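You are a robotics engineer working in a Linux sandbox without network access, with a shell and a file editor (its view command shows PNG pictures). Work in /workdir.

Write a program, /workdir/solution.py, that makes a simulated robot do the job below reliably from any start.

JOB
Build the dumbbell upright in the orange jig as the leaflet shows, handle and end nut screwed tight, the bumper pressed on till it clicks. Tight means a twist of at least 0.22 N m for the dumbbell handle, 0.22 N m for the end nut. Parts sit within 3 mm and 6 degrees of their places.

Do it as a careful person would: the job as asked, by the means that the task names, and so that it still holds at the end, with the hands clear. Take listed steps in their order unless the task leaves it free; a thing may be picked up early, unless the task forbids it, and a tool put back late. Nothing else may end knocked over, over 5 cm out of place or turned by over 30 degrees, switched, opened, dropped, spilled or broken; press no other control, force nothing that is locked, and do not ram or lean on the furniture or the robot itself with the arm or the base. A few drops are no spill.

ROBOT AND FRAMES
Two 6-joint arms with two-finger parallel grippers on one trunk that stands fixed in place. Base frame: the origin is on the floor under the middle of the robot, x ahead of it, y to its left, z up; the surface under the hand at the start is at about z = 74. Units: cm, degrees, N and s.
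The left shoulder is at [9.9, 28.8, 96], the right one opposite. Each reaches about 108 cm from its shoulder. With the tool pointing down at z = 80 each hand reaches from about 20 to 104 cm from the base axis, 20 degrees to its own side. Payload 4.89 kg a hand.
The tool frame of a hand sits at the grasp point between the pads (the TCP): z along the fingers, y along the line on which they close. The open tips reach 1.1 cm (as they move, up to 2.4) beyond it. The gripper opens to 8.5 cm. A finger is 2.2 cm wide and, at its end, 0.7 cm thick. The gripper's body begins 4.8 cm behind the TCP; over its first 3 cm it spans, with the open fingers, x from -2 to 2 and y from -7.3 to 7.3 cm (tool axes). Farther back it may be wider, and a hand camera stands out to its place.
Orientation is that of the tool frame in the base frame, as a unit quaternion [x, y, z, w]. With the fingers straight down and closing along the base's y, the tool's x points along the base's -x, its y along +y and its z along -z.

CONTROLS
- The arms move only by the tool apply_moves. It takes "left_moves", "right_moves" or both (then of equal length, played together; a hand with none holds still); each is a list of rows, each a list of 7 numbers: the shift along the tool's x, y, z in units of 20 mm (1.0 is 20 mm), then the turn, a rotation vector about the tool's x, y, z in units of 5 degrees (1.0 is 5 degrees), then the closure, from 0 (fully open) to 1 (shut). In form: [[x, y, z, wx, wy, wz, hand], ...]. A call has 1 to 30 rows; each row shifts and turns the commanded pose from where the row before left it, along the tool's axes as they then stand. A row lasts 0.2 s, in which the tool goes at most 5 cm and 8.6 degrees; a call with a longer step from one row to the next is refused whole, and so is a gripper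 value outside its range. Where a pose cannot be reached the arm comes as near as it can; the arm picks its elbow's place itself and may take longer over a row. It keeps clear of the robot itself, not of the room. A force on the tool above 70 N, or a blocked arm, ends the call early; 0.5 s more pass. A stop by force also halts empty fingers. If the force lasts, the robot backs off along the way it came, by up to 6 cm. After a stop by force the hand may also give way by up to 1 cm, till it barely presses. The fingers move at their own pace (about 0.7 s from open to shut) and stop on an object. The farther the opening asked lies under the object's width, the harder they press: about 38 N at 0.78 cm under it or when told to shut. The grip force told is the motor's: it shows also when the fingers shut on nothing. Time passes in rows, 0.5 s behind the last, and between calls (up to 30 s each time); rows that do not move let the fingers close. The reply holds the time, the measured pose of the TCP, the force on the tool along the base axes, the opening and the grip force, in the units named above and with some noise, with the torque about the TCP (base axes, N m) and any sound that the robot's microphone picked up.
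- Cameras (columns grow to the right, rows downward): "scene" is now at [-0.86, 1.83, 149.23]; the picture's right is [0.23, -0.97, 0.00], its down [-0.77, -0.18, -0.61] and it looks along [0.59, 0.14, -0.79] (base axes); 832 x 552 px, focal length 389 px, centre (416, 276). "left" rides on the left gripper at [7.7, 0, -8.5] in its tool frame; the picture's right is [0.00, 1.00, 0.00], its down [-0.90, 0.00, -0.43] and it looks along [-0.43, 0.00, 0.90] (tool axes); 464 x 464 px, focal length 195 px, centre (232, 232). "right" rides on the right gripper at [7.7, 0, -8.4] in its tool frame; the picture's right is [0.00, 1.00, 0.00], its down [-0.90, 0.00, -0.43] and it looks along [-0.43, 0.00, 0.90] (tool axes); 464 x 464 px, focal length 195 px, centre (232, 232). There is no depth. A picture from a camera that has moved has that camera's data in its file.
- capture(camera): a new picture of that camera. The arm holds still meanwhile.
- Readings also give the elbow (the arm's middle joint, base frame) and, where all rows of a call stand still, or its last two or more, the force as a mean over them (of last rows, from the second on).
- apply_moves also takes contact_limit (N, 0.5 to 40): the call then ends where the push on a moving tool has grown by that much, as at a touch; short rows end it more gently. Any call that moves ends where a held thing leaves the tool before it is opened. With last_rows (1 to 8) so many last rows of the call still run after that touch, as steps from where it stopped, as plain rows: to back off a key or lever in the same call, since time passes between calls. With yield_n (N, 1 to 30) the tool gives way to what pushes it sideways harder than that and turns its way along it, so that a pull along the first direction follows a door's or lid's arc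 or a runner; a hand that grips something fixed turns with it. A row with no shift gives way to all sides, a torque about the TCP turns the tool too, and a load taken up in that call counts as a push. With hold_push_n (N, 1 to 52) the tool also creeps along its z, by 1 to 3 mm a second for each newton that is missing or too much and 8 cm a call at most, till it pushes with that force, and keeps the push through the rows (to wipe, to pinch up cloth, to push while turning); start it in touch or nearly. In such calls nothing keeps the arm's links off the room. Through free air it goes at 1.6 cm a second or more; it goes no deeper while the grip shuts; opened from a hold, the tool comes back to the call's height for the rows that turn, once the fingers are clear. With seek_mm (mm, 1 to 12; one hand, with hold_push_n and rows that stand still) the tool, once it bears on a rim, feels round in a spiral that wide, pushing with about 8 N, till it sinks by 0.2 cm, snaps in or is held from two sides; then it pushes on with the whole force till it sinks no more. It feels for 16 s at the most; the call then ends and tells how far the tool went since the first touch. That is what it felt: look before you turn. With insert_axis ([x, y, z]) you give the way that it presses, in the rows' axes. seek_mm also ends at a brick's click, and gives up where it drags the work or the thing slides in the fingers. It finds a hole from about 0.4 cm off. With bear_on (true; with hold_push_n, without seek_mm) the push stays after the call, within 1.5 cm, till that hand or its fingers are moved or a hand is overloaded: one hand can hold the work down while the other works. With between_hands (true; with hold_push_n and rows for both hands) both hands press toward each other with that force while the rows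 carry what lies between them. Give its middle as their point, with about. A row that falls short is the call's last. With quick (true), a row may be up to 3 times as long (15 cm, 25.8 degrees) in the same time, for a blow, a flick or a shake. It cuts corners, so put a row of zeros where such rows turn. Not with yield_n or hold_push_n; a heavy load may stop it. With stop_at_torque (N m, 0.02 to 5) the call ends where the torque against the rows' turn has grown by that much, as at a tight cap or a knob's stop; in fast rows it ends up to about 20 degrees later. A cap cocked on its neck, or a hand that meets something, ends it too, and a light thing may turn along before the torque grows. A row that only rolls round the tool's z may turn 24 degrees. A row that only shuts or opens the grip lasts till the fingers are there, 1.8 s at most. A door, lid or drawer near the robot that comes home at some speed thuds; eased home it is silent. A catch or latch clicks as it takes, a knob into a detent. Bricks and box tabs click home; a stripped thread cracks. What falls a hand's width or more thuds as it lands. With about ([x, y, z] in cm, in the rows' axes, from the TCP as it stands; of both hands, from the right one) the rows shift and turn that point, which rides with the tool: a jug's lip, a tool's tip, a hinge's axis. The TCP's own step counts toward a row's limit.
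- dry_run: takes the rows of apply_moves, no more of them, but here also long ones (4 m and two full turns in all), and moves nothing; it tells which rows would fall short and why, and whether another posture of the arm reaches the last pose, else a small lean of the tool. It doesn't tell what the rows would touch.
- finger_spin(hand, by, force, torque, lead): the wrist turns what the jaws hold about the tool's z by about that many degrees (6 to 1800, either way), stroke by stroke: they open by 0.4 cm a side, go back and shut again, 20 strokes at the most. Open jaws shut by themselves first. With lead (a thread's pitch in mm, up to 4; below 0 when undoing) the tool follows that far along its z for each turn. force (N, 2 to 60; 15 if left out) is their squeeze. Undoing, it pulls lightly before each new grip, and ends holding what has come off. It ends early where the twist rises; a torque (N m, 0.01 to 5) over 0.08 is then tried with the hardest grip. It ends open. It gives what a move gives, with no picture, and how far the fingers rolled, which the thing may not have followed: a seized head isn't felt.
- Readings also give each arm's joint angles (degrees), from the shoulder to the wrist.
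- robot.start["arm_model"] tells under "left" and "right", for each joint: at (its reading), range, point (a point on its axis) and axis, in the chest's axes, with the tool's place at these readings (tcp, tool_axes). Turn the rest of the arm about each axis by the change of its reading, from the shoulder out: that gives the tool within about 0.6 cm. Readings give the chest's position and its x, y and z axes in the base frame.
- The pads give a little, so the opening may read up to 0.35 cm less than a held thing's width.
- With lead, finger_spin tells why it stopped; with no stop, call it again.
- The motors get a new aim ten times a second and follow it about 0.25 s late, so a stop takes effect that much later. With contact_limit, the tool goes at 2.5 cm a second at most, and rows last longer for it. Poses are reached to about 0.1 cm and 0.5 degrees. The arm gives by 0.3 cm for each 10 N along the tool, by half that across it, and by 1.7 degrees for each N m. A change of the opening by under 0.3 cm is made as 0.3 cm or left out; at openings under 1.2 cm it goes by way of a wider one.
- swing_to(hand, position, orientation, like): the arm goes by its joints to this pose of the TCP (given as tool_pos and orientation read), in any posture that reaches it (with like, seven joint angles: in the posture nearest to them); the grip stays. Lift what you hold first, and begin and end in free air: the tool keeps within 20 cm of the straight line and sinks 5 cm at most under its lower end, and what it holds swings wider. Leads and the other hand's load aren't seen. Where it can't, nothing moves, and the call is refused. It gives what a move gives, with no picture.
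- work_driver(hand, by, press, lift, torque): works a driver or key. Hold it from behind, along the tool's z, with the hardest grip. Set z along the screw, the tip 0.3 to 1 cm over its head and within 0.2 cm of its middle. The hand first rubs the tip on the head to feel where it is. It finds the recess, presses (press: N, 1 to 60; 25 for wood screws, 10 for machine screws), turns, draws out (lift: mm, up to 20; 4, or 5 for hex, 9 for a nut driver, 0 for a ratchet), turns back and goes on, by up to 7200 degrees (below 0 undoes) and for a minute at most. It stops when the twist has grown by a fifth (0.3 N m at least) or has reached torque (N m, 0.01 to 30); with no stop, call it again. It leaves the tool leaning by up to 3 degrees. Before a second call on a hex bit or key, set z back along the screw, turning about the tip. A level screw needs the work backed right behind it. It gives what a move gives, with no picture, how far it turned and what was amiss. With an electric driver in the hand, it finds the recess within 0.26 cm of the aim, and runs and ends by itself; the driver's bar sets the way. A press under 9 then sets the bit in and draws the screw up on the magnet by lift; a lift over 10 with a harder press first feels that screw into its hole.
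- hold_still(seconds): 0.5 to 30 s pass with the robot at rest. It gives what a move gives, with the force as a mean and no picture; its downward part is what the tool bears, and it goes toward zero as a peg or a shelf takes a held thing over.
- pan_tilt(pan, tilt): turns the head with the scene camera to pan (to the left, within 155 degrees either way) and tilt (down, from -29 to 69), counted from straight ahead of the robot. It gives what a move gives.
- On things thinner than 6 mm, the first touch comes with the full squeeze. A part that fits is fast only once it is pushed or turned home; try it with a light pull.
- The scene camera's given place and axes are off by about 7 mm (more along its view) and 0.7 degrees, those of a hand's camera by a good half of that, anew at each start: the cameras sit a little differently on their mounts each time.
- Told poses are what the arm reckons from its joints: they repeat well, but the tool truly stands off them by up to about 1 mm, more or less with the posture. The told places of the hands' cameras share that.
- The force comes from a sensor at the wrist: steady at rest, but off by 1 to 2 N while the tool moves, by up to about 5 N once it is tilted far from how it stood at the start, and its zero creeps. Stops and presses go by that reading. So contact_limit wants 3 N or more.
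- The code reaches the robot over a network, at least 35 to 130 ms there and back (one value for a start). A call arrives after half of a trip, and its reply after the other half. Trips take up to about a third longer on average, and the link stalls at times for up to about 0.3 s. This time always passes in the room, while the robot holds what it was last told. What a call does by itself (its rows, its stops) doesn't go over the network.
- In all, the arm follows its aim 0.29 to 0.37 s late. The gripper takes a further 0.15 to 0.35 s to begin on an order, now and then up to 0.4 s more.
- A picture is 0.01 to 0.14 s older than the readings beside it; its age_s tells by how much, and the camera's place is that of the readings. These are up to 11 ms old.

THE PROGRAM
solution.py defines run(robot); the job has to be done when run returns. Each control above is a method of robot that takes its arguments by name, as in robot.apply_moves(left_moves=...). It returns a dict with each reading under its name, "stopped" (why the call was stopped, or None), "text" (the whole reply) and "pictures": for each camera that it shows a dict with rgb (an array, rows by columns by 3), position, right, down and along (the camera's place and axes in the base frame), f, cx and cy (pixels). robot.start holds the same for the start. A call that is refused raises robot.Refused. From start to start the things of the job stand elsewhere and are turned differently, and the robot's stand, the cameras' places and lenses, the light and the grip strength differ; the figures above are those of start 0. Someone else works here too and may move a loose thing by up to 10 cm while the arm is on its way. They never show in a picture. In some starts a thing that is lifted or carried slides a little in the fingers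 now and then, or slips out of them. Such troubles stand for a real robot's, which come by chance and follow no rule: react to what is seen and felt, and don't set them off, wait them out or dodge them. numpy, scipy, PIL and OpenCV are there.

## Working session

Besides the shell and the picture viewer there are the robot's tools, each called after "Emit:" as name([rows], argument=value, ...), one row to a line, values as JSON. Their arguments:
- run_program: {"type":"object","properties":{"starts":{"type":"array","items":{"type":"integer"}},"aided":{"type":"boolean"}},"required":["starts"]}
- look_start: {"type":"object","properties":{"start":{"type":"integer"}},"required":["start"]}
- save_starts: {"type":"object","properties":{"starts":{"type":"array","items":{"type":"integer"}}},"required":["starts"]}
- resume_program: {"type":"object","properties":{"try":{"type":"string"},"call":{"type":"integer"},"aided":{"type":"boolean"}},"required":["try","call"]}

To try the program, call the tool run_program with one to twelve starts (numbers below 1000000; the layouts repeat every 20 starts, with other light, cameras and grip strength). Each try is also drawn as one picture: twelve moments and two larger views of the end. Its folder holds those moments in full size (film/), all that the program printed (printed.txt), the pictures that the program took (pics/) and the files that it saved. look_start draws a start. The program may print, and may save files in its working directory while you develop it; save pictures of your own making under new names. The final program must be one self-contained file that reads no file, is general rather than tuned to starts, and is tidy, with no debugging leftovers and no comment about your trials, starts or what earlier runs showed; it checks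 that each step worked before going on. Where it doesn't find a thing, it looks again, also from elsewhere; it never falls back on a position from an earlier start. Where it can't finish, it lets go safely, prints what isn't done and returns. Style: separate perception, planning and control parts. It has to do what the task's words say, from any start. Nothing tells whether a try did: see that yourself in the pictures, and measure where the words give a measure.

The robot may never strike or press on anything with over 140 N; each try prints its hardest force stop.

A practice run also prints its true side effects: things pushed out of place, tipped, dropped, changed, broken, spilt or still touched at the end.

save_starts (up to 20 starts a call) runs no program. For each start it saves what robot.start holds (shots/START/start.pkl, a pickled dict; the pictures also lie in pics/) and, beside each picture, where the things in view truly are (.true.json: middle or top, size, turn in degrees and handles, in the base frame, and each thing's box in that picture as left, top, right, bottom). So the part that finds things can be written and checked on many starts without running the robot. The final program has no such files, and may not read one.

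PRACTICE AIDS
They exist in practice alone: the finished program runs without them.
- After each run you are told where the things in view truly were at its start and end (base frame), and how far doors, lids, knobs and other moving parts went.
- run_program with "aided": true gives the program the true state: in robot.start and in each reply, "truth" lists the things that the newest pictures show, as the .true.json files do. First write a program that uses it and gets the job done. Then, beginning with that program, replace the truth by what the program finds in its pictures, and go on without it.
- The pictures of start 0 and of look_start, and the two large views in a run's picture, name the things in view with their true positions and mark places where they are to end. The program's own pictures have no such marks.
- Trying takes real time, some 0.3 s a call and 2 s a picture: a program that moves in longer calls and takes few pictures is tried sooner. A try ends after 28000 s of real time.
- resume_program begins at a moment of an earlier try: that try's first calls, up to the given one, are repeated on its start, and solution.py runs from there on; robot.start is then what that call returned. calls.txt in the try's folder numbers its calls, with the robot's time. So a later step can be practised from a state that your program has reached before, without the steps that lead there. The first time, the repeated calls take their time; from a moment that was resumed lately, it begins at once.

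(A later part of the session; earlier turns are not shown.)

```bash
cd /workdir && wc -l src/*.py && ls runs | tail -5 && cat build.py && cat src/00_model.py
```

```text
   258 src/00_model.py
   324 src/10_perception.py
   223 src/11_measuring.py
   163 src/12_examining.py
   214 src/20_planning.py
   256 src/21_choices.py
   186 src/30_control.py
   139 src/31_rig.py
   119 src/32_handling.py
   305 src/40_job.py
  2187 total
022_start46
022_start47
022_start48
022_start49
023_start24
import sys,glob,base64,re
extra=''; files=sorted(glob.glob('src/*.py'))
for a in sys.argv[1:]:
    if a.endswith('.pkl'): extra+=f"\nRESUME={base64.b64encode(open(a,'rb').read())!r}\nRESUME_CALL={int(re.findall(r's([0-9]+).pkl',a)[0])}\n"
    else: files.append(a)
text=''.join(open(p).read() for p in files)
if len(sys.argv)==1: text=re.sub(r'\n *def log\(self.*\n.*pass\n','',re.sub(r' *self\.log\(.*\n','',text))
open('solution.py','w').write(text.rstrip()+'\n'+extra)
"""Builds the dumbbell of the leaflet upright in the orange jig.

Parts of this file: the model of the job, perception, planning, control, and the job itself.
Lengths are in cm, angles in degrees, all in the robot's base frame.  A pose of a hand is
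(x, y, z, yaw, pitch): fingers down, pitched about their closing line, then turned about the vertical.
"""
import functools
import itertools
from collections import namedtuple
from dataclasses import dataclass

import cv2
import numpy as np
from scipy.ndimage import gaussian_filter1d
from scipy.optimize import least_squares
from scipy.spatial.transform import Rotation

# ======================================================================================
# Model of the job
# ======================================================================================

TABLE = 74.0
UP = np.array([0.0, 0.0, 1.0])
FULL_OPENING = 8.5
SLIDE = 1.3             # how far down a part may have slid in the fingers that still hold it

# radius and height of a part's main body, how far up from its underside its middle is, and the width gripped
Shape = namedtuple('Shape', 'radius height middle width')
SHAPES = {
    'head': Shape(2.3, 1.7, 3.8, 1.16),
    'green': Shape(2.35, 1.0, 0.5, 4.7),
    'yellow': Shape(2.55, 1.12, 0.56, 5.1),
    'blue': Shape(2.75, 1.23, 0.62, 5.5),
    'red': Shape(2.95, 1.37, 0.68, 5.9),
    'handle': Shape(1.95, 17.45, 6.45, 2.8),
    'nut': Shape(2.3, 1.7, 0.85, 4.0),
    'bumper': Shape(1.65, 1.2, 0.6, 3.3),
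}
HEXAGONS = ('head', 'nut')
DISCS = ('green', 'yellow', 'blue', 'red')
LEAFLET_ORDER = ('head',) + DISCS + ('handle',) + DISCS[::-1] + ('nut', 'bumper')
HANDLE_STEP, NUT_STEP = LEAFLET_ORDER.index('handle'), LEAFLET_ORDER.index('nut')

JIG_RADIUS, JIG_HEIGHT, JIG_FLOOR, JIG_TAB = 4.56, 1.93, 0.63, 5.4
POCKET_FLATS, HEX_FLATS, HEX_FACE_FLATS = 4.19, 4.0, 3.82
STUD_RADIUS, TIP_RADIUS, HEAD_LENGTH = 0.58, 0.49, 7.6
NUT_LENGTH, BOSS_RADIUS, HUB_RADIUS = 2.4, 1.05, 1.25
THREAD_PITCH = 0.175
Section = namedtuple('Section', 'start end radius')
SOCKET, GRIP, NECK = Section(0.0, 1.9, 1.95), Section(2.75, 8.45, 1.42), Section(8.45, 10.6, 1.3)
COLLAR, TOP_STUD = Section(10.6, 11.65, 1.9), Section(11.65, 17.45, STUD_RADIUS)
HANDLE_MIDDLE = SHAPES['handle'].middle
LEAFLET_WIDTH, LEAFLET_HEIGHT, LEAFLET_LEAN, LEAFLET_DEPTH = 42.0, 26.4, 15.0, 19.3


class Trouble(Exception):
    """A step did not go as it should."""
    weight = 1          # toward giving that step up


class NotFound(Trouble):
    weight = 5


@dataclass(eq=False)
class Part:
    """A loose part.  Its axis leans by `tilt` toward `yaw`; if it doesn't lean, `yaw` is toward a flat."""
    kind: str
    at: np.ndarray              # where its middle is
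    yaw: float = 0.0
    tilt: float = 0.0
    rise: float = 0.0           # how far its lowest point is above the table
    score: float = 0.0
    doubtful: bool = False      # it may lie anyhow, and has to be looked at from several sides

    @property
    def axis(self):
        return leaning(self.yaw, self.tilt)

    @property
    def middle(self):
        return lifted(self.at, TABLE + self.rise + resting_height(self.kind, self.tilt))

    @property
    def stands(self):
        """Upright on the table."""
        return self.tilt == 0 and self.rise == 0

    @property
    def askew(self):
        """Not as parts are laid out: upright on the table, or the handle lying on it."""
        return self.rise > 0 or self.tilt not in ((0, 90) if self.kind == 'handle' else (0,))

    def point(self, along):
        """The point of its axis this far from its underside."""
        return self.middle + (along - SHAPES[self.kind].middle) * self.axis


def unit(angle):
    """The level unit vector(s) at this angle."""
    a = np.radians(angle)
    return np.stack([np.cos(a), np.sin(a)], -1)


def bearing(vector):
    return np.degrees(np.arctan2(vector[..., 1], vector[..., 0]))


def wrap(angle, period=360.0):
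    return (angle + period / 2) % period - period / 2


def length(vectors):
    return np.linalg.norm(vectors, axis=-1)


def lifted(xy, z):
    """Level points with a height added."""
    xy = np.asarray(xy, float)
    return np.concatenate([xy, np.broadcast_to(z, xy.shape[:-1])[..., None]], -1)


def leaning(yaw, tilt):
    """The unit vector(s) that lean from the vertical by `tilt` toward `yaw`."""
    cos, sin = np.moveaxis(unit(tilt), -1, 0)
    return lifted(unit(yaw) * sin[..., None], cos)


def sections(kind):
    """A part as cylinders along its axis, from its underside up."""
    if kind == 'handle':
        return [SOCKET, GRIP, NECK, COLLAR, TOP_STUD]
    body = Section(0.0, SHAPES[kind].height, SHAPES[kind].radius)
    tops = {'head': [Section(body.end, HEAD_LENGTH, STUD_RADIUS)], 'nut': [Section(body.end, NUT_LENGTH, BOSS_RADIUS)]}
    return [body] + tops.get(kind, [])


def resting_height(kind, tilt):
    """How high the middle of a part is above the ground that it touches at this tilt."""
    cos, sin = np.moveaxis(unit(tilt), -1, 0)
    widest = HEX_FLATS / 2 if kind in HEXAGONS else np.inf
    return np.max([min(section.radius, widest) * np.abs(sin) - (along - SHAPES[kind].middle) * cos
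                   for section in sections(kind) for along in section[:2]], 0)


def tip_reach(opening):
    """How far the finger tips stand beyond the TCP at this opening."""
    return 1.07 + 5.715 * (np.sqrt(1 - (opening / 11.43 - 0.093) ** 2) - 0.759)


def by_stud(part):
    """Whether a part is gripped by its stud."""
    return part.kind == 'head' or (part.kind == 'handle' and part.tilt < 20)


def grip_width(part):
    return 2 * STUD_RADIUS if by_stud(part) else SHAPES[part.kind].width


def leaflet_corners(leaflet):
    """Foot line, top edge and back foot of a leaflet given as (x, y, angle) of its foot line's middle."""
    back, along = unit(leaflet[2]), unit(leaflet[2] + 90) * LEAFLET_WIDTH / 2
    profile = ((0, 0), (LEAFLET_LEAN, LEAFLET_HEIGHT), (LEAFLET_DEPTH, 0))
    return np.array([[*(leaflet[:2] + depth * back + side * along), TABLE + height]
                     for depth, height in profile for side in (1, -1)])


def outline(part):
    """A loose part as upright cylinders (x, y, radius, top)."""
    cos, sin = np.abs(unit(part.tilt))
    cylinders = []
    for start, end, radius in sections(part.kind):
        count = 1 + int((end - start) * sin / 1.4)
        half = (end - start) / count / 2
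        for x, y, z in (part.point(along) for along in np.linspace(start + half, end - half, count)):
            cylinders.append((x, y, radius, z + radius * sin + half * cos))
    return cylinders


def part_spheres(part):
    """A loose part as the centres and radii of spheres."""
    spheres, across = [], np.array([leaning(part.yaw, part.tilt + 90), lifted(unit(part.yaw + 90), 0.0)])
    for start, end, radius in sections(part.kind):
        ball = min(radius, (end - start) / 2)
        rim = (radius - ball) * unit(np.arange(0, 360, 30)) @ across if radius > ball else np.zeros((1, 3))
        for along in np.linspace(start + ball, end - ball, 1 + int((end - start) / ball - 1.5)):
            spheres += [(*centre, ball) for centre in part.point(along) + rim]
    return np.array(spheres)[:, :3], np.array(spheres)[:, 3]


def seat_height(step):
    """Where the underside of the leaflet's part number `step` belongs."""
    rise = {'handle': COLLAR.end}
    return TABLE + JIG_FLOOR + sum(rise.get(kind, SHAPES[kind].height) for kind in LEAFLET_ORDER[:step])


def stud_tip(step):
    """The height of the tip over which part number `step` goes."""
    if step <= HANDLE_STEP:
        return seat_height(0) + HEAD_LENGTH if step else TABLE + JIG_HEIGHT
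    if step <= NUT_STEP:
        return seat_height(HANDLE_STEP) + SHAPES['handle'].height
    return seat_height(NUT_STEP) + NUT_LENGTH


class World:
    """What is known of the work place."""

    def __init__(self):
        self.table = None       # the outline of its top, counter-clockwise
        self.leaflet = None     # (x, y, angle) of the middle of its foot line
        self.jig = None
        self.jig_yaw = None     # toward one of its tabs, which is also toward a flat of its pocket
        self.parts = []         # the loose parts on the table
        self.built = 0          # how many of the leaflet's parts are in place
        self.set_on = False     # the next part is on the others, but not yet fastened
        self.slack = 0.0        # how far that part still has to go down
        self.nut_yaw = 0.0      # toward a flat of the nut, once it is on
        self.upset = False      # something has fallen, so parts may lie anyhow
        self.refuted = []       # (kind, place) where a close look showed no such part

    def tower(self, built=None):
        """The jig and what stands in it as upright cylinders (x, y, radius, top)."""
        built = self.built + self.set_on if built is None else built
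        levels = [(JIG_RADIUS, TABLE + JIG_HEIGHT)]
        levels += [(SHAPES[kind].radius, seat_height(step + 1)) for step, kind in enumerate(LEAFLET_ORDER[:built])]
        if 0 < built < len(LEAFLET_ORDER):
            levels.append((STUD_RADIUS, stud_tip(built) + self.slack))
        if self.jig_yaw is None:
            tabs = [(*self.jig, JIG_TAB + 1.4, TABLE + 0.8)]
        else:
            tabs = [(*(self.jig + side * JIG_TAB * unit(self.jig_yaw)), 1.4, TABLE + 0.8) for side in (1, -1)]
        return [(*self.jig, radius, top) for radius, top in levels] + tabs

    def inside_table(self, xy):
        """How far level points lie inside the table's outline."""
        edge = np.roll(self.table, -1, 0) - self.table
        inward = np.stack([-edge[:, 1], edge[:, 0]], 1) / length(edge)[:, None]
        return ((np.asarray(xy)[..., None, :] - self.table) * inward).sum(-1).min(-1)

    def known(self, kind):
        return [part for part in self.parts if part.kind == kind]

    def is_refuted(self, kind, xy):
        return any(kind == other and length(xy - place) < 2.0 for other, place in self.refuted)

    def add(self, part):
        """Enters a part that was seen from close by, in place of what was less well known of it."""
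        rivals = sorted(self.known(part.kind), key=lambda other: (length(other.at - part.at) > 3.0, not other.doubtful))
        if rivals and (len(rivals) >= self.wanted(part.kind) or length(rivals[0].at - part.at) < 3.0):
            self.parts.remove(rivals[0])
        self.parts.append(part)

    def wanted(self, kind):
        """How many parts of this kind are still to be fitted."""
        return LEAFLET_ORDER[self.built + self.set_on:].count(kind)
```

```bash
cd /workdir && cat src/10_perception.py
```

```text
# ======================================================================================
# Perception
# ======================================================================================

# hue (angle in the plane of red-blue and magenta-green), its tolerance, and the least saturation
COLOURS = {'green': (-94, 25, 0.2), 'yellow': (-34, 20, 0.2), 'orange': (8, 20, 0.22),
           'red': (41, 12, 0.2), 'blue': (175, 35, 0.15)}
TABLE_GREEN = 0.13      # how much greener the table top is than grey
PLAIN_KINDS = ('head', 'nut', 'bumper')
BALL = np.array([p for p in np.mgrid[-1:2, -1:2, -1:2].reshape(3, -1).T if p.any()], float)
BALL /= length(BALL)[:, None]


def ramp(value, low, high):
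    return np.clip((value - low) / (high - low), 0, 1).astype(np.float32)


def circle(radius, z, count=16):
    return lifted(radius * unit(np.arange(count) * 360 / count), z)


def placed(points, places):
    """Points of a thing's own frame at each place (x, y, yaw) on the table."""
    ahead, aside = unit(places[:, None, 2]), unit(places[:, None, 2] + 90)
    return lifted(places[:, None, :2] + points[:, :1] * ahead + points[:, 1:2] * aside, TABLE + points[:, 2])


class View:
    """A picture with its camera, and maps of how well each pixel fits each material."""

    def __init__(self, picture, mount, offset):
        self.rgb = np.asarray(picture['rgb'], np.float32)
        u, _, v = np.linalg.svd(np.array([picture['right'], picture['down'], picture['along']], float))
        self.told_axes, self.told_position = u @ v, np.array(picture['position'], float) + offset
        self.focal, self.centre = picture['f'], np.array([picture['cx'], picture['cy']]) - 0.5
        self.seen = np.ones(self.rgb.shape[:2], np.float32)
        self.maps = {}
        self.correct(mount)

    def correct(self, mount):
        """Applies a shift and a turn of the camera in its own axes."""
        self.position = self.told_position + mount[:3] @ self.told_axes
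        self.axes = Rotation.from_rotvec(mount[3:], degrees=True).as_matrix() @ self.told_axes

    def project(self, points):
        local = (points - self.position) @ self.axes.T
        return np.clip(local[..., :2] / np.maximum(local[..., 2:], 1e-3), -40, 40) * self.focal + self.centre

    def sample(self, image, points):
        pixels = self.project(points).astype(np.float32).reshape(-1, 2)
        padded = np.pad(pixels, ((0, -len(pixels) % 1024), (0, 0))).reshape(-1, 1024, 2)
        return cv2.remap(image, padded, None, cv2.INTER_LINEAR).ravel()[:len(pixels)].reshape(points.shape[:-1])

    def hide(self, points):
        """Leaves out the pixels that a convex thing with these points covers."""
        points = points[(points - self.position) @ self.axes[2] > 1.0]
        if len(points) > 2:
            cv2.fillConvexPoly(self.seen, cv2.convexHull(self.project(points).round().astype(np.int32)), 0.0)

    def hide_spheres(self, centres, radii):
        for centre, radius in zip(centres, radii):
            if length(centre - self.position) > radius + 1:
                self.hide(centre + radius * BALL)

    def hide_cylinders(self, cylinders, margin):
        for x, y, radius, top in cylinders:
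            self.hide(np.vstack([circle(radius + margin, TABLE), circle(radius + margin, top)]) + [x, y, 0])

    def hide_leaflet(self, leaflet):
        corners = leaflet_corners(leaflet)
        share = np.linspace(0, 1, 12)[:, None, None, None]
        points = (corners[:, None] * share + corners * (1 - share)).reshape(-1, 3)
        self.hide((points[:, None] + 0.8 * BALL[::3]).reshape(-1, 3))

    def read_colours(self, table_points):
        """Makes the maps, with the colours taken against those of the table at these points."""
        log = np.log(cv2.GaussianBlur(self.rgb, (0, 0), 0.7) + 8)
        magenta = (log[..., 0] + log[..., 2]) / 2 - log[..., 1]
        warmth, light = (log[..., 0] - log[..., 2]) / 2, log.mean(2)
        points = table_points[self.sample(self.seen, table_points) > 0.99]
        if len(points) < 30:
            raise Trouble('the table is not in view')
        greenest = self.sample(magenta, points)
        points = points[np.abs(greenest - np.percentile(greenest, 30)) < 0.04]
        table_magenta, table_warmth = np.median(self.sample(magenta, points)), np.median(self.sample(warmth, points))
        magenta, warmth = magenta - table_magenta, warmth - table_warmth
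        balanced = self.rgb * np.exp([0.025 - table_warmth, table_magenta + TABLE_GREEN, table_warmth - 0.025])
        chroma = (balanced @ [[0.5, 0.5], [-1, 0], [0.5, -0.5]]).astype(np.float32)
        top = ((np.abs(magenta) < 0.045) & (np.abs(warmth) < 0.14)).astype(np.float32)
        weight = cv2.blur(top * self.seen, (41, 41)) + 1e-3
        light -= (cv2.blur(top * self.seen * light, (41, 41)) + 1e-3 * np.median(self.sample(light, points))) / weight
        hue = np.degrees(np.arctan2(magenta - TABLE_GREEN, warmth + 0.025))
        saturation = np.hypot(magenta - TABLE_GREEN, warmth + 0.025)
        for name, (angle, tolerance, least) in COLOURS.items():
            self.maps[name] = (ramp(np.abs(wrap(hue - angle)), tolerance + 4, tolerance - 4)
                               * ramp(saturation, least - 0.04, least + 0.06))
        plain = ramp(magenta, 0.025, 0.095) * ramp(saturation, 0.27, 0.19)
        self.maps.update(table=top, plain=plain, light=light, magenta=magenta, chroma=chroma,
                         dark=ramp(light, -0.4, -0.8) * ramp(saturation, 0.4, 0.3))

    def share(self, name, points):
        """The mean of a map over the last axis of the points, and the share of them that is in view."""
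        seen = self.sample(self.seen, points)
        return (self.sample(self.maps[name], points) * seen).sum(-1) / (seen.sum(-1) + 0.3), seen.mean(-1)

    def match(self, probes, places):
        """How well a thing, told by probes (map, points, weight), fits at each place; 0 where it is hidden."""
        shares = [self.share(name, placed(points, places)) for name, points, _ in probes]
        score = sum(weight * mean for (_, _, weight), (mean, _) in zip(probes, shares))
        return np.where(shares[0][1] > 0.7, score, 0.0)

    def best_match(self, probes, places, spread):
        """The best of these places, refined within `spread` (x, y, yaw), and its score."""
        best = places[np.argmax(self.match(probes, places))]
        offsets = np.mgrid[-2:3, -2:3, -2:3].reshape(3, -1).T / 2
        for scale in (1.0, 0.4):
            near = best + np.unique(offsets * spread * scale, axis=0)
            score = self.match(probes, near)
            best = near[score >= score.max() - 0.01].mean(0)
        return best, float(score.max())

    def bearings(self, xy):
        """Places that face away from the camera."""
        return np.column_stack([xy, bearing(xy - self.position[:2])])


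# ---- finding things ----

def patch(along, across, z):
    return np.array([(s, a, z) for s in along for a in across], float)


def round_probes(name, radius, hole, height):
    inside = np.vstack([circle(radius - 0.35, height / 2), circle((radius + hole) / 2 - 0.1, height / 2)])
    return [(name, inside, 1.0), (name, circle(radius + 0.7, height / 2, 24), -0.7)]


def handle_probes(lying):
    grip, stud = np.linspace(3.2, 8.0, 7), np.linspace(12.6, 16.8, 6)
    steel = (0.4, 1.2, 2.1, 9.0, 9.8, 10.6, 11.2)
    probes = [('dark', patch(grip, (-0.9, 0, 0.9), 0), 0.45), ('plain', patch(steel, (-0.6, 0.6), 0), 0.35),
              ('plain', patch(stud, (0,), 0), 0.3), ('dark', patch(steel[1:-2], (-0.5, 0.5), 0), -0.2),
              ('plain', np.vstack([patch(grip, (-2.3, 2.3), 0), patch(stud, (-1.4, 1.4), 0)]), -0.5)]
    if lying:
        probes.append(('plain', patch((-1.6, -2.6), (-0.5, 0.5), 0), -0.15))
        return [(name, points + [-HANDLE_MIDDLE, 0, SOCKET.radius], weight) for name, points, weight in probes]
    return [(name, points[:, ::-1], weight) for name, points, weight in probes]


def part_probes(part):
    if part.kind == 'handle' and part.tilt:
        return handle_probes(True)
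    if part.kind == 'handle':
        body, stud = np.linspace(0.5, COLLAR.end, 8), np.linspace(*TOP_STUD[:2], 6)
        inside = np.vstack([patch(body, (-1.0, 1.0), 0), patch(stud, (0,), 0)])[:, ::-1]
        inside = np.vstack([inside, circle(1.5, COLLAR.end, 12)])
        return [('plain', inside, 1.0), ('plain', patch(body, (-2.7, 2.7), 0)[:, ::-1], -0.7)]
    if part.kind in DISCS:
        return round_probes(part.kind, SHAPES[part.kind].radius, HUB_RADIUS, SHAPES[part.kind].height)
    return round_probes('plain', 1.8, 0.0, 2.0) + [('plain', circle(3.8, 1.0, 24), -0.3)]


def leaflet_probes():
    across, half = np.linspace(-19, 19, 20), LEAFLET_WIDTH / 2
    rise = np.linspace(0.02, 0.2, 5)[:, None] * [LEAFLET_LEAN, 0, LEAFLET_HEIGHT]
    paper = np.vstack([patch((0.4,), across, 0.7), rise + [0, half - 0.8, 0], rise - [0, half - 0.8, 0]])
    beside = np.vstack([rise + [0, half + 1.5, 0], rise - [0, half + 1.5, 0]])
    return [('plain', paper, 1.0), ('plain', patch((-1.0,), across, 0), -0.6), ('plain', beside, -0.3)]


def level_grid(low, high, spacing):
    return np.mgrid[low[0]:high[0]:spacing, low[1]:high[1]:spacing].reshape(2, -1).T


def with_yaws(xy, yaws):
    return np.column_stack([np.repeat(xy, len(yaws), 0), np.tile(yaws, len(xy))])


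def find_table(view):
    """The outline of the table top."""
    grid = level_grid((5, -110), (135, 110), 0.5)
    mask = (view.sample(view.maps['table'], lifted(grid, TABLE)) > 0.5).astype(np.uint8).reshape(260, -1)
    mask = cv2.morphologyEx(cv2.medianBlur(mask, 5), cv2.MORPH_OPEN, np.ones((7, 7), np.uint8))
    count, labels, stats, _ = cv2.connectedComponentsWithStats(mask)
    if count < 2:
        raise Trouble('the table is not in view')
    points = grid[labels.ravel() == 1 + np.argmax(stats[1:, cv2.CC_STAT_AREA])].astype(np.float32)
    corners = cv2.boxPoints(cv2.minAreaRect(points)).astype(float)
    return corners[np.argsort(bearing(corners - corners.mean(0)))]


def find_leaflet(view, grid):
    """The leaflet's foot line (x, y, angle), or None."""
    edge = (view.sample(view.maps['plain'], lifted(grid + [1.5, 0], TABLE)) > 0.5) \
        & (view.sample(view.maps['table'], lifted(grid - [1.5, 0], TABLE)) > 0.5)
    if not edge.any():
        return None
    place, score = view.best_match(leaflet_probes(), with_yaws(grid[edge][::2], np.arange(-24, 25, 3)), (1, 2, 3))
    return place if score > 0.55 else None


def find_round(view, probes, grid, least, apart):
    """The places of round things, best first, with their scores."""
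    name, inside, _ = probes[0]
    near = view.sample(cv2.dilate(view.maps[name] * view.seen, np.ones((3, 3))),
                       lifted(grid + [1.3, 0.9], TABLE + inside[0, 2])) > 0.3
    near |= view.sample(view.maps[name], lifted(grid - [1.3, 0.9], TABLE + inside[0, 2])) > 0.3
    near |= view.sample(view.maps[name], lifted(grid, TABLE + inside[0, 2])) > 0.3
    places, found = with_yaws(grid[near], [0.0]), []
    score = view.match(probes, places) if len(places) else np.zeros(0)
    while len(places) and score.max() > least:
        place, best = view.best_match(probes, places[[np.argmax(score)]], (0.5, 0.5, 0))
        found.append((place[:2], best))
        far = length(places[:, :2] - place[:2]) > apart
        places, score = places[far], score[far]
    return found


def find_jig(view, grid):
    found = find_round(view, round_probes('orange', JIG_RADIUS, 2.0, JIG_HEIGHT), grid, 0.4, 9.0)
    return found[0][0] if found else None


def find_handle(view, grid):
    best = None
    for lying, z in ((True, SOCKET.radius), (False, HANDLE_MIDDLE)):
        xy = grid[view.share('dark', placed(circle(0.7, z, 6), with_yaws(grid, [0.0])))[0] > 0.6]
        if len(xy):
            places = with_yaws(xy, np.arange(0, 360, 6)) if lying else view.bearings(xy)
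            place, score = view.best_match(handle_probes(lying), places, (0.5, 0.5, 5 * lying))
            if score > (0.55 if best is None else best.score):
                best = Part('handle', place[:2], place[2], 90.0 * lying, score=score)
    return best


def plain_evidence(view, xy):
    """How much a grey or black blob looks like the head, the nut and the bumper."""
    place = view.bearings(xy[None])
    light = np.median(view.sample(view.maps['light'], placed(circle(0.9, 1.0), place)))
    wide = view.share('plain', placed(patch((-0.4, 0, 0.4), (-1.85, 1.85), 1.5), place))[0][0]
    steel = np.clip(light + 0.65, -0.5, 0.5) * 2 + (wide - 0.4)
    stud = np.array([(0, 0, z) for z in np.linspace(5.6, 7.4, 6)])
    ray = placed(stud, place)[0, -1] - view.position
    shown = HEAD_LENGTH * length(ray[:2]) / abs(ray[2]) > 3.2
    on, seen = view.share('plain', placed(stud, place))
    beside = view.share('plain', placed(np.vstack([stud + [0, 1.5, 0], stud - [0, 1.5, 0]]), place))[0]
    studded = float((on[0] - beside[0] - 0.25 * (1 - beside[0])) * seen[0]) if shown else 0.0
    return {'head': steel + studded, 'nut': steel - studded, 'bumper': -steel - studded}


def name_plain_parts(view, blobs, world):
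    """Gives each wanted kind to the blob that looks most like it; a part known to lie there counts too."""
    evidence = [plain_evidence(view, xy) for xy, _ in blobs]
    for known in world.parts:
        for (xy, _), marks in zip(blobs, evidence):
            if known.kind in marks and length(known.at - xy) < 2.0:
                marks[known.kind] += 0.15
    kinds = [kind for kind in PLAIN_KINDS if world.wanted(kind)]
    picks = [pick for pick in itertools.product(range(-1, len(blobs)), repeat=len(kinds))
             if all(pick.count(i) == 1 for i in pick if i >= 0)]
    best = max(picks, key=lambda pick: sum(evidence[i][kind] + 1.5 * blobs[i][1]
                                           for i, kind in zip(pick, kinds) if i >= 0))
    return [Part(kind, blobs[i][0], score=blobs[i][1]) for i, kind in zip(best, kinds) if i >= 0]


def find_parts(view, grid, world, least):
    """The wanted parts that this view shows at the points of the grid with at least this score."""
    parts = [Part(kind, xy, score=score) for kind in DISCS for xy, score in
             find_round(view, part_probes(Part(kind, None)), grid, least, 3.5)[:world.wanted(kind)]]
    seen = view.seen.copy()
    handle = find_handle(view, grid) if world.wanted('handle') else None
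    if handle and handle.score > least + 0.2:
        parts.append(handle)
    for part in parts:
        view.hide_cylinders(outline(part), 0.2)
    blobs = find_round(view, part_probes(Part('nut', None)), grid, least + 0.1, 3.0)[:5]
    parts += name_plain_parts(view, blobs, world)
    view.seen = seen
    return parts


def looks_its_kind(view, part, world):
    """False if a close view shows that a grey part is rather another of the grey ones."""
    if part.kind not in PLAIN_KINDS:
        return True
    evidence = plain_evidence(view, part.at)
    return max(evidence[kind] for kind in PLAIN_KINDS if world.wanted(kind)) < evidence[part.kind] + 0.25


def find_strays(view, world, kind):
    """Places with the material of this kind that no known part explains, the clearest first."""
    for part in world.parts:
        only_hub = part.kind in DISCS and part.kind != kind
        view.hide_cylinders([(*part.at, HUB_RADIUS, part.middle[2] + 0.6)] if only_hub else outline(part), 0.4)
    grid = table_grid(world, 0.5, 1.5)
    grid = grid[length(grid - view.position[:2]) < 1.6 * (view.position[2] - TABLE)]
    probes = [(kind if kind in DISCS else 'plain', np.vstack([circle(0.4, 1.5, 6), circle(0.9, 1.5, 10)]), 1.0)]
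    return [xy for xy, _ in find_round(view, probes, grid, 0.45, 4.0) if not world.is_refuted(kind, xy)]


def take_stock(view, world):
    """Lists the loose parts anew.  A known part stays as it is known unless bare table shows in its place."""
    view.hide_leaflet(world.leaflet)
    view.hide_cylinders(world.tower(), 0.4)
    found = [part for part in find_parts(view, table_grid(world, 0.5, 3.0), world, 0.35)
             if not world.is_refuted(part.kind, part.at)]
    parts = []
    for known in world.parts:
        same = [part for part in found if part.kind == known.kind and (known.askew or known.tilt == part.tilt)
                and length(known.at - part.at) < (3.0 if known.askew else 1.5)]
        if same:
            found.remove(same[0])
            parts.append(known)
    for part in found:
        part.doubtful = world.upset
    parts += found
    for known in world.parts:
        bare, shown = view.share('table', known.middle + circle(1.0, 0.0))
        if known not in parts and (bare < 0.7 or shown < 0.7 or (known.askew and not known.doubtful)):
            if sum(part.kind == known.kind for part in parts) < world.wanted(known.kind):
                parts.append(known)
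    world.parts = parts
```

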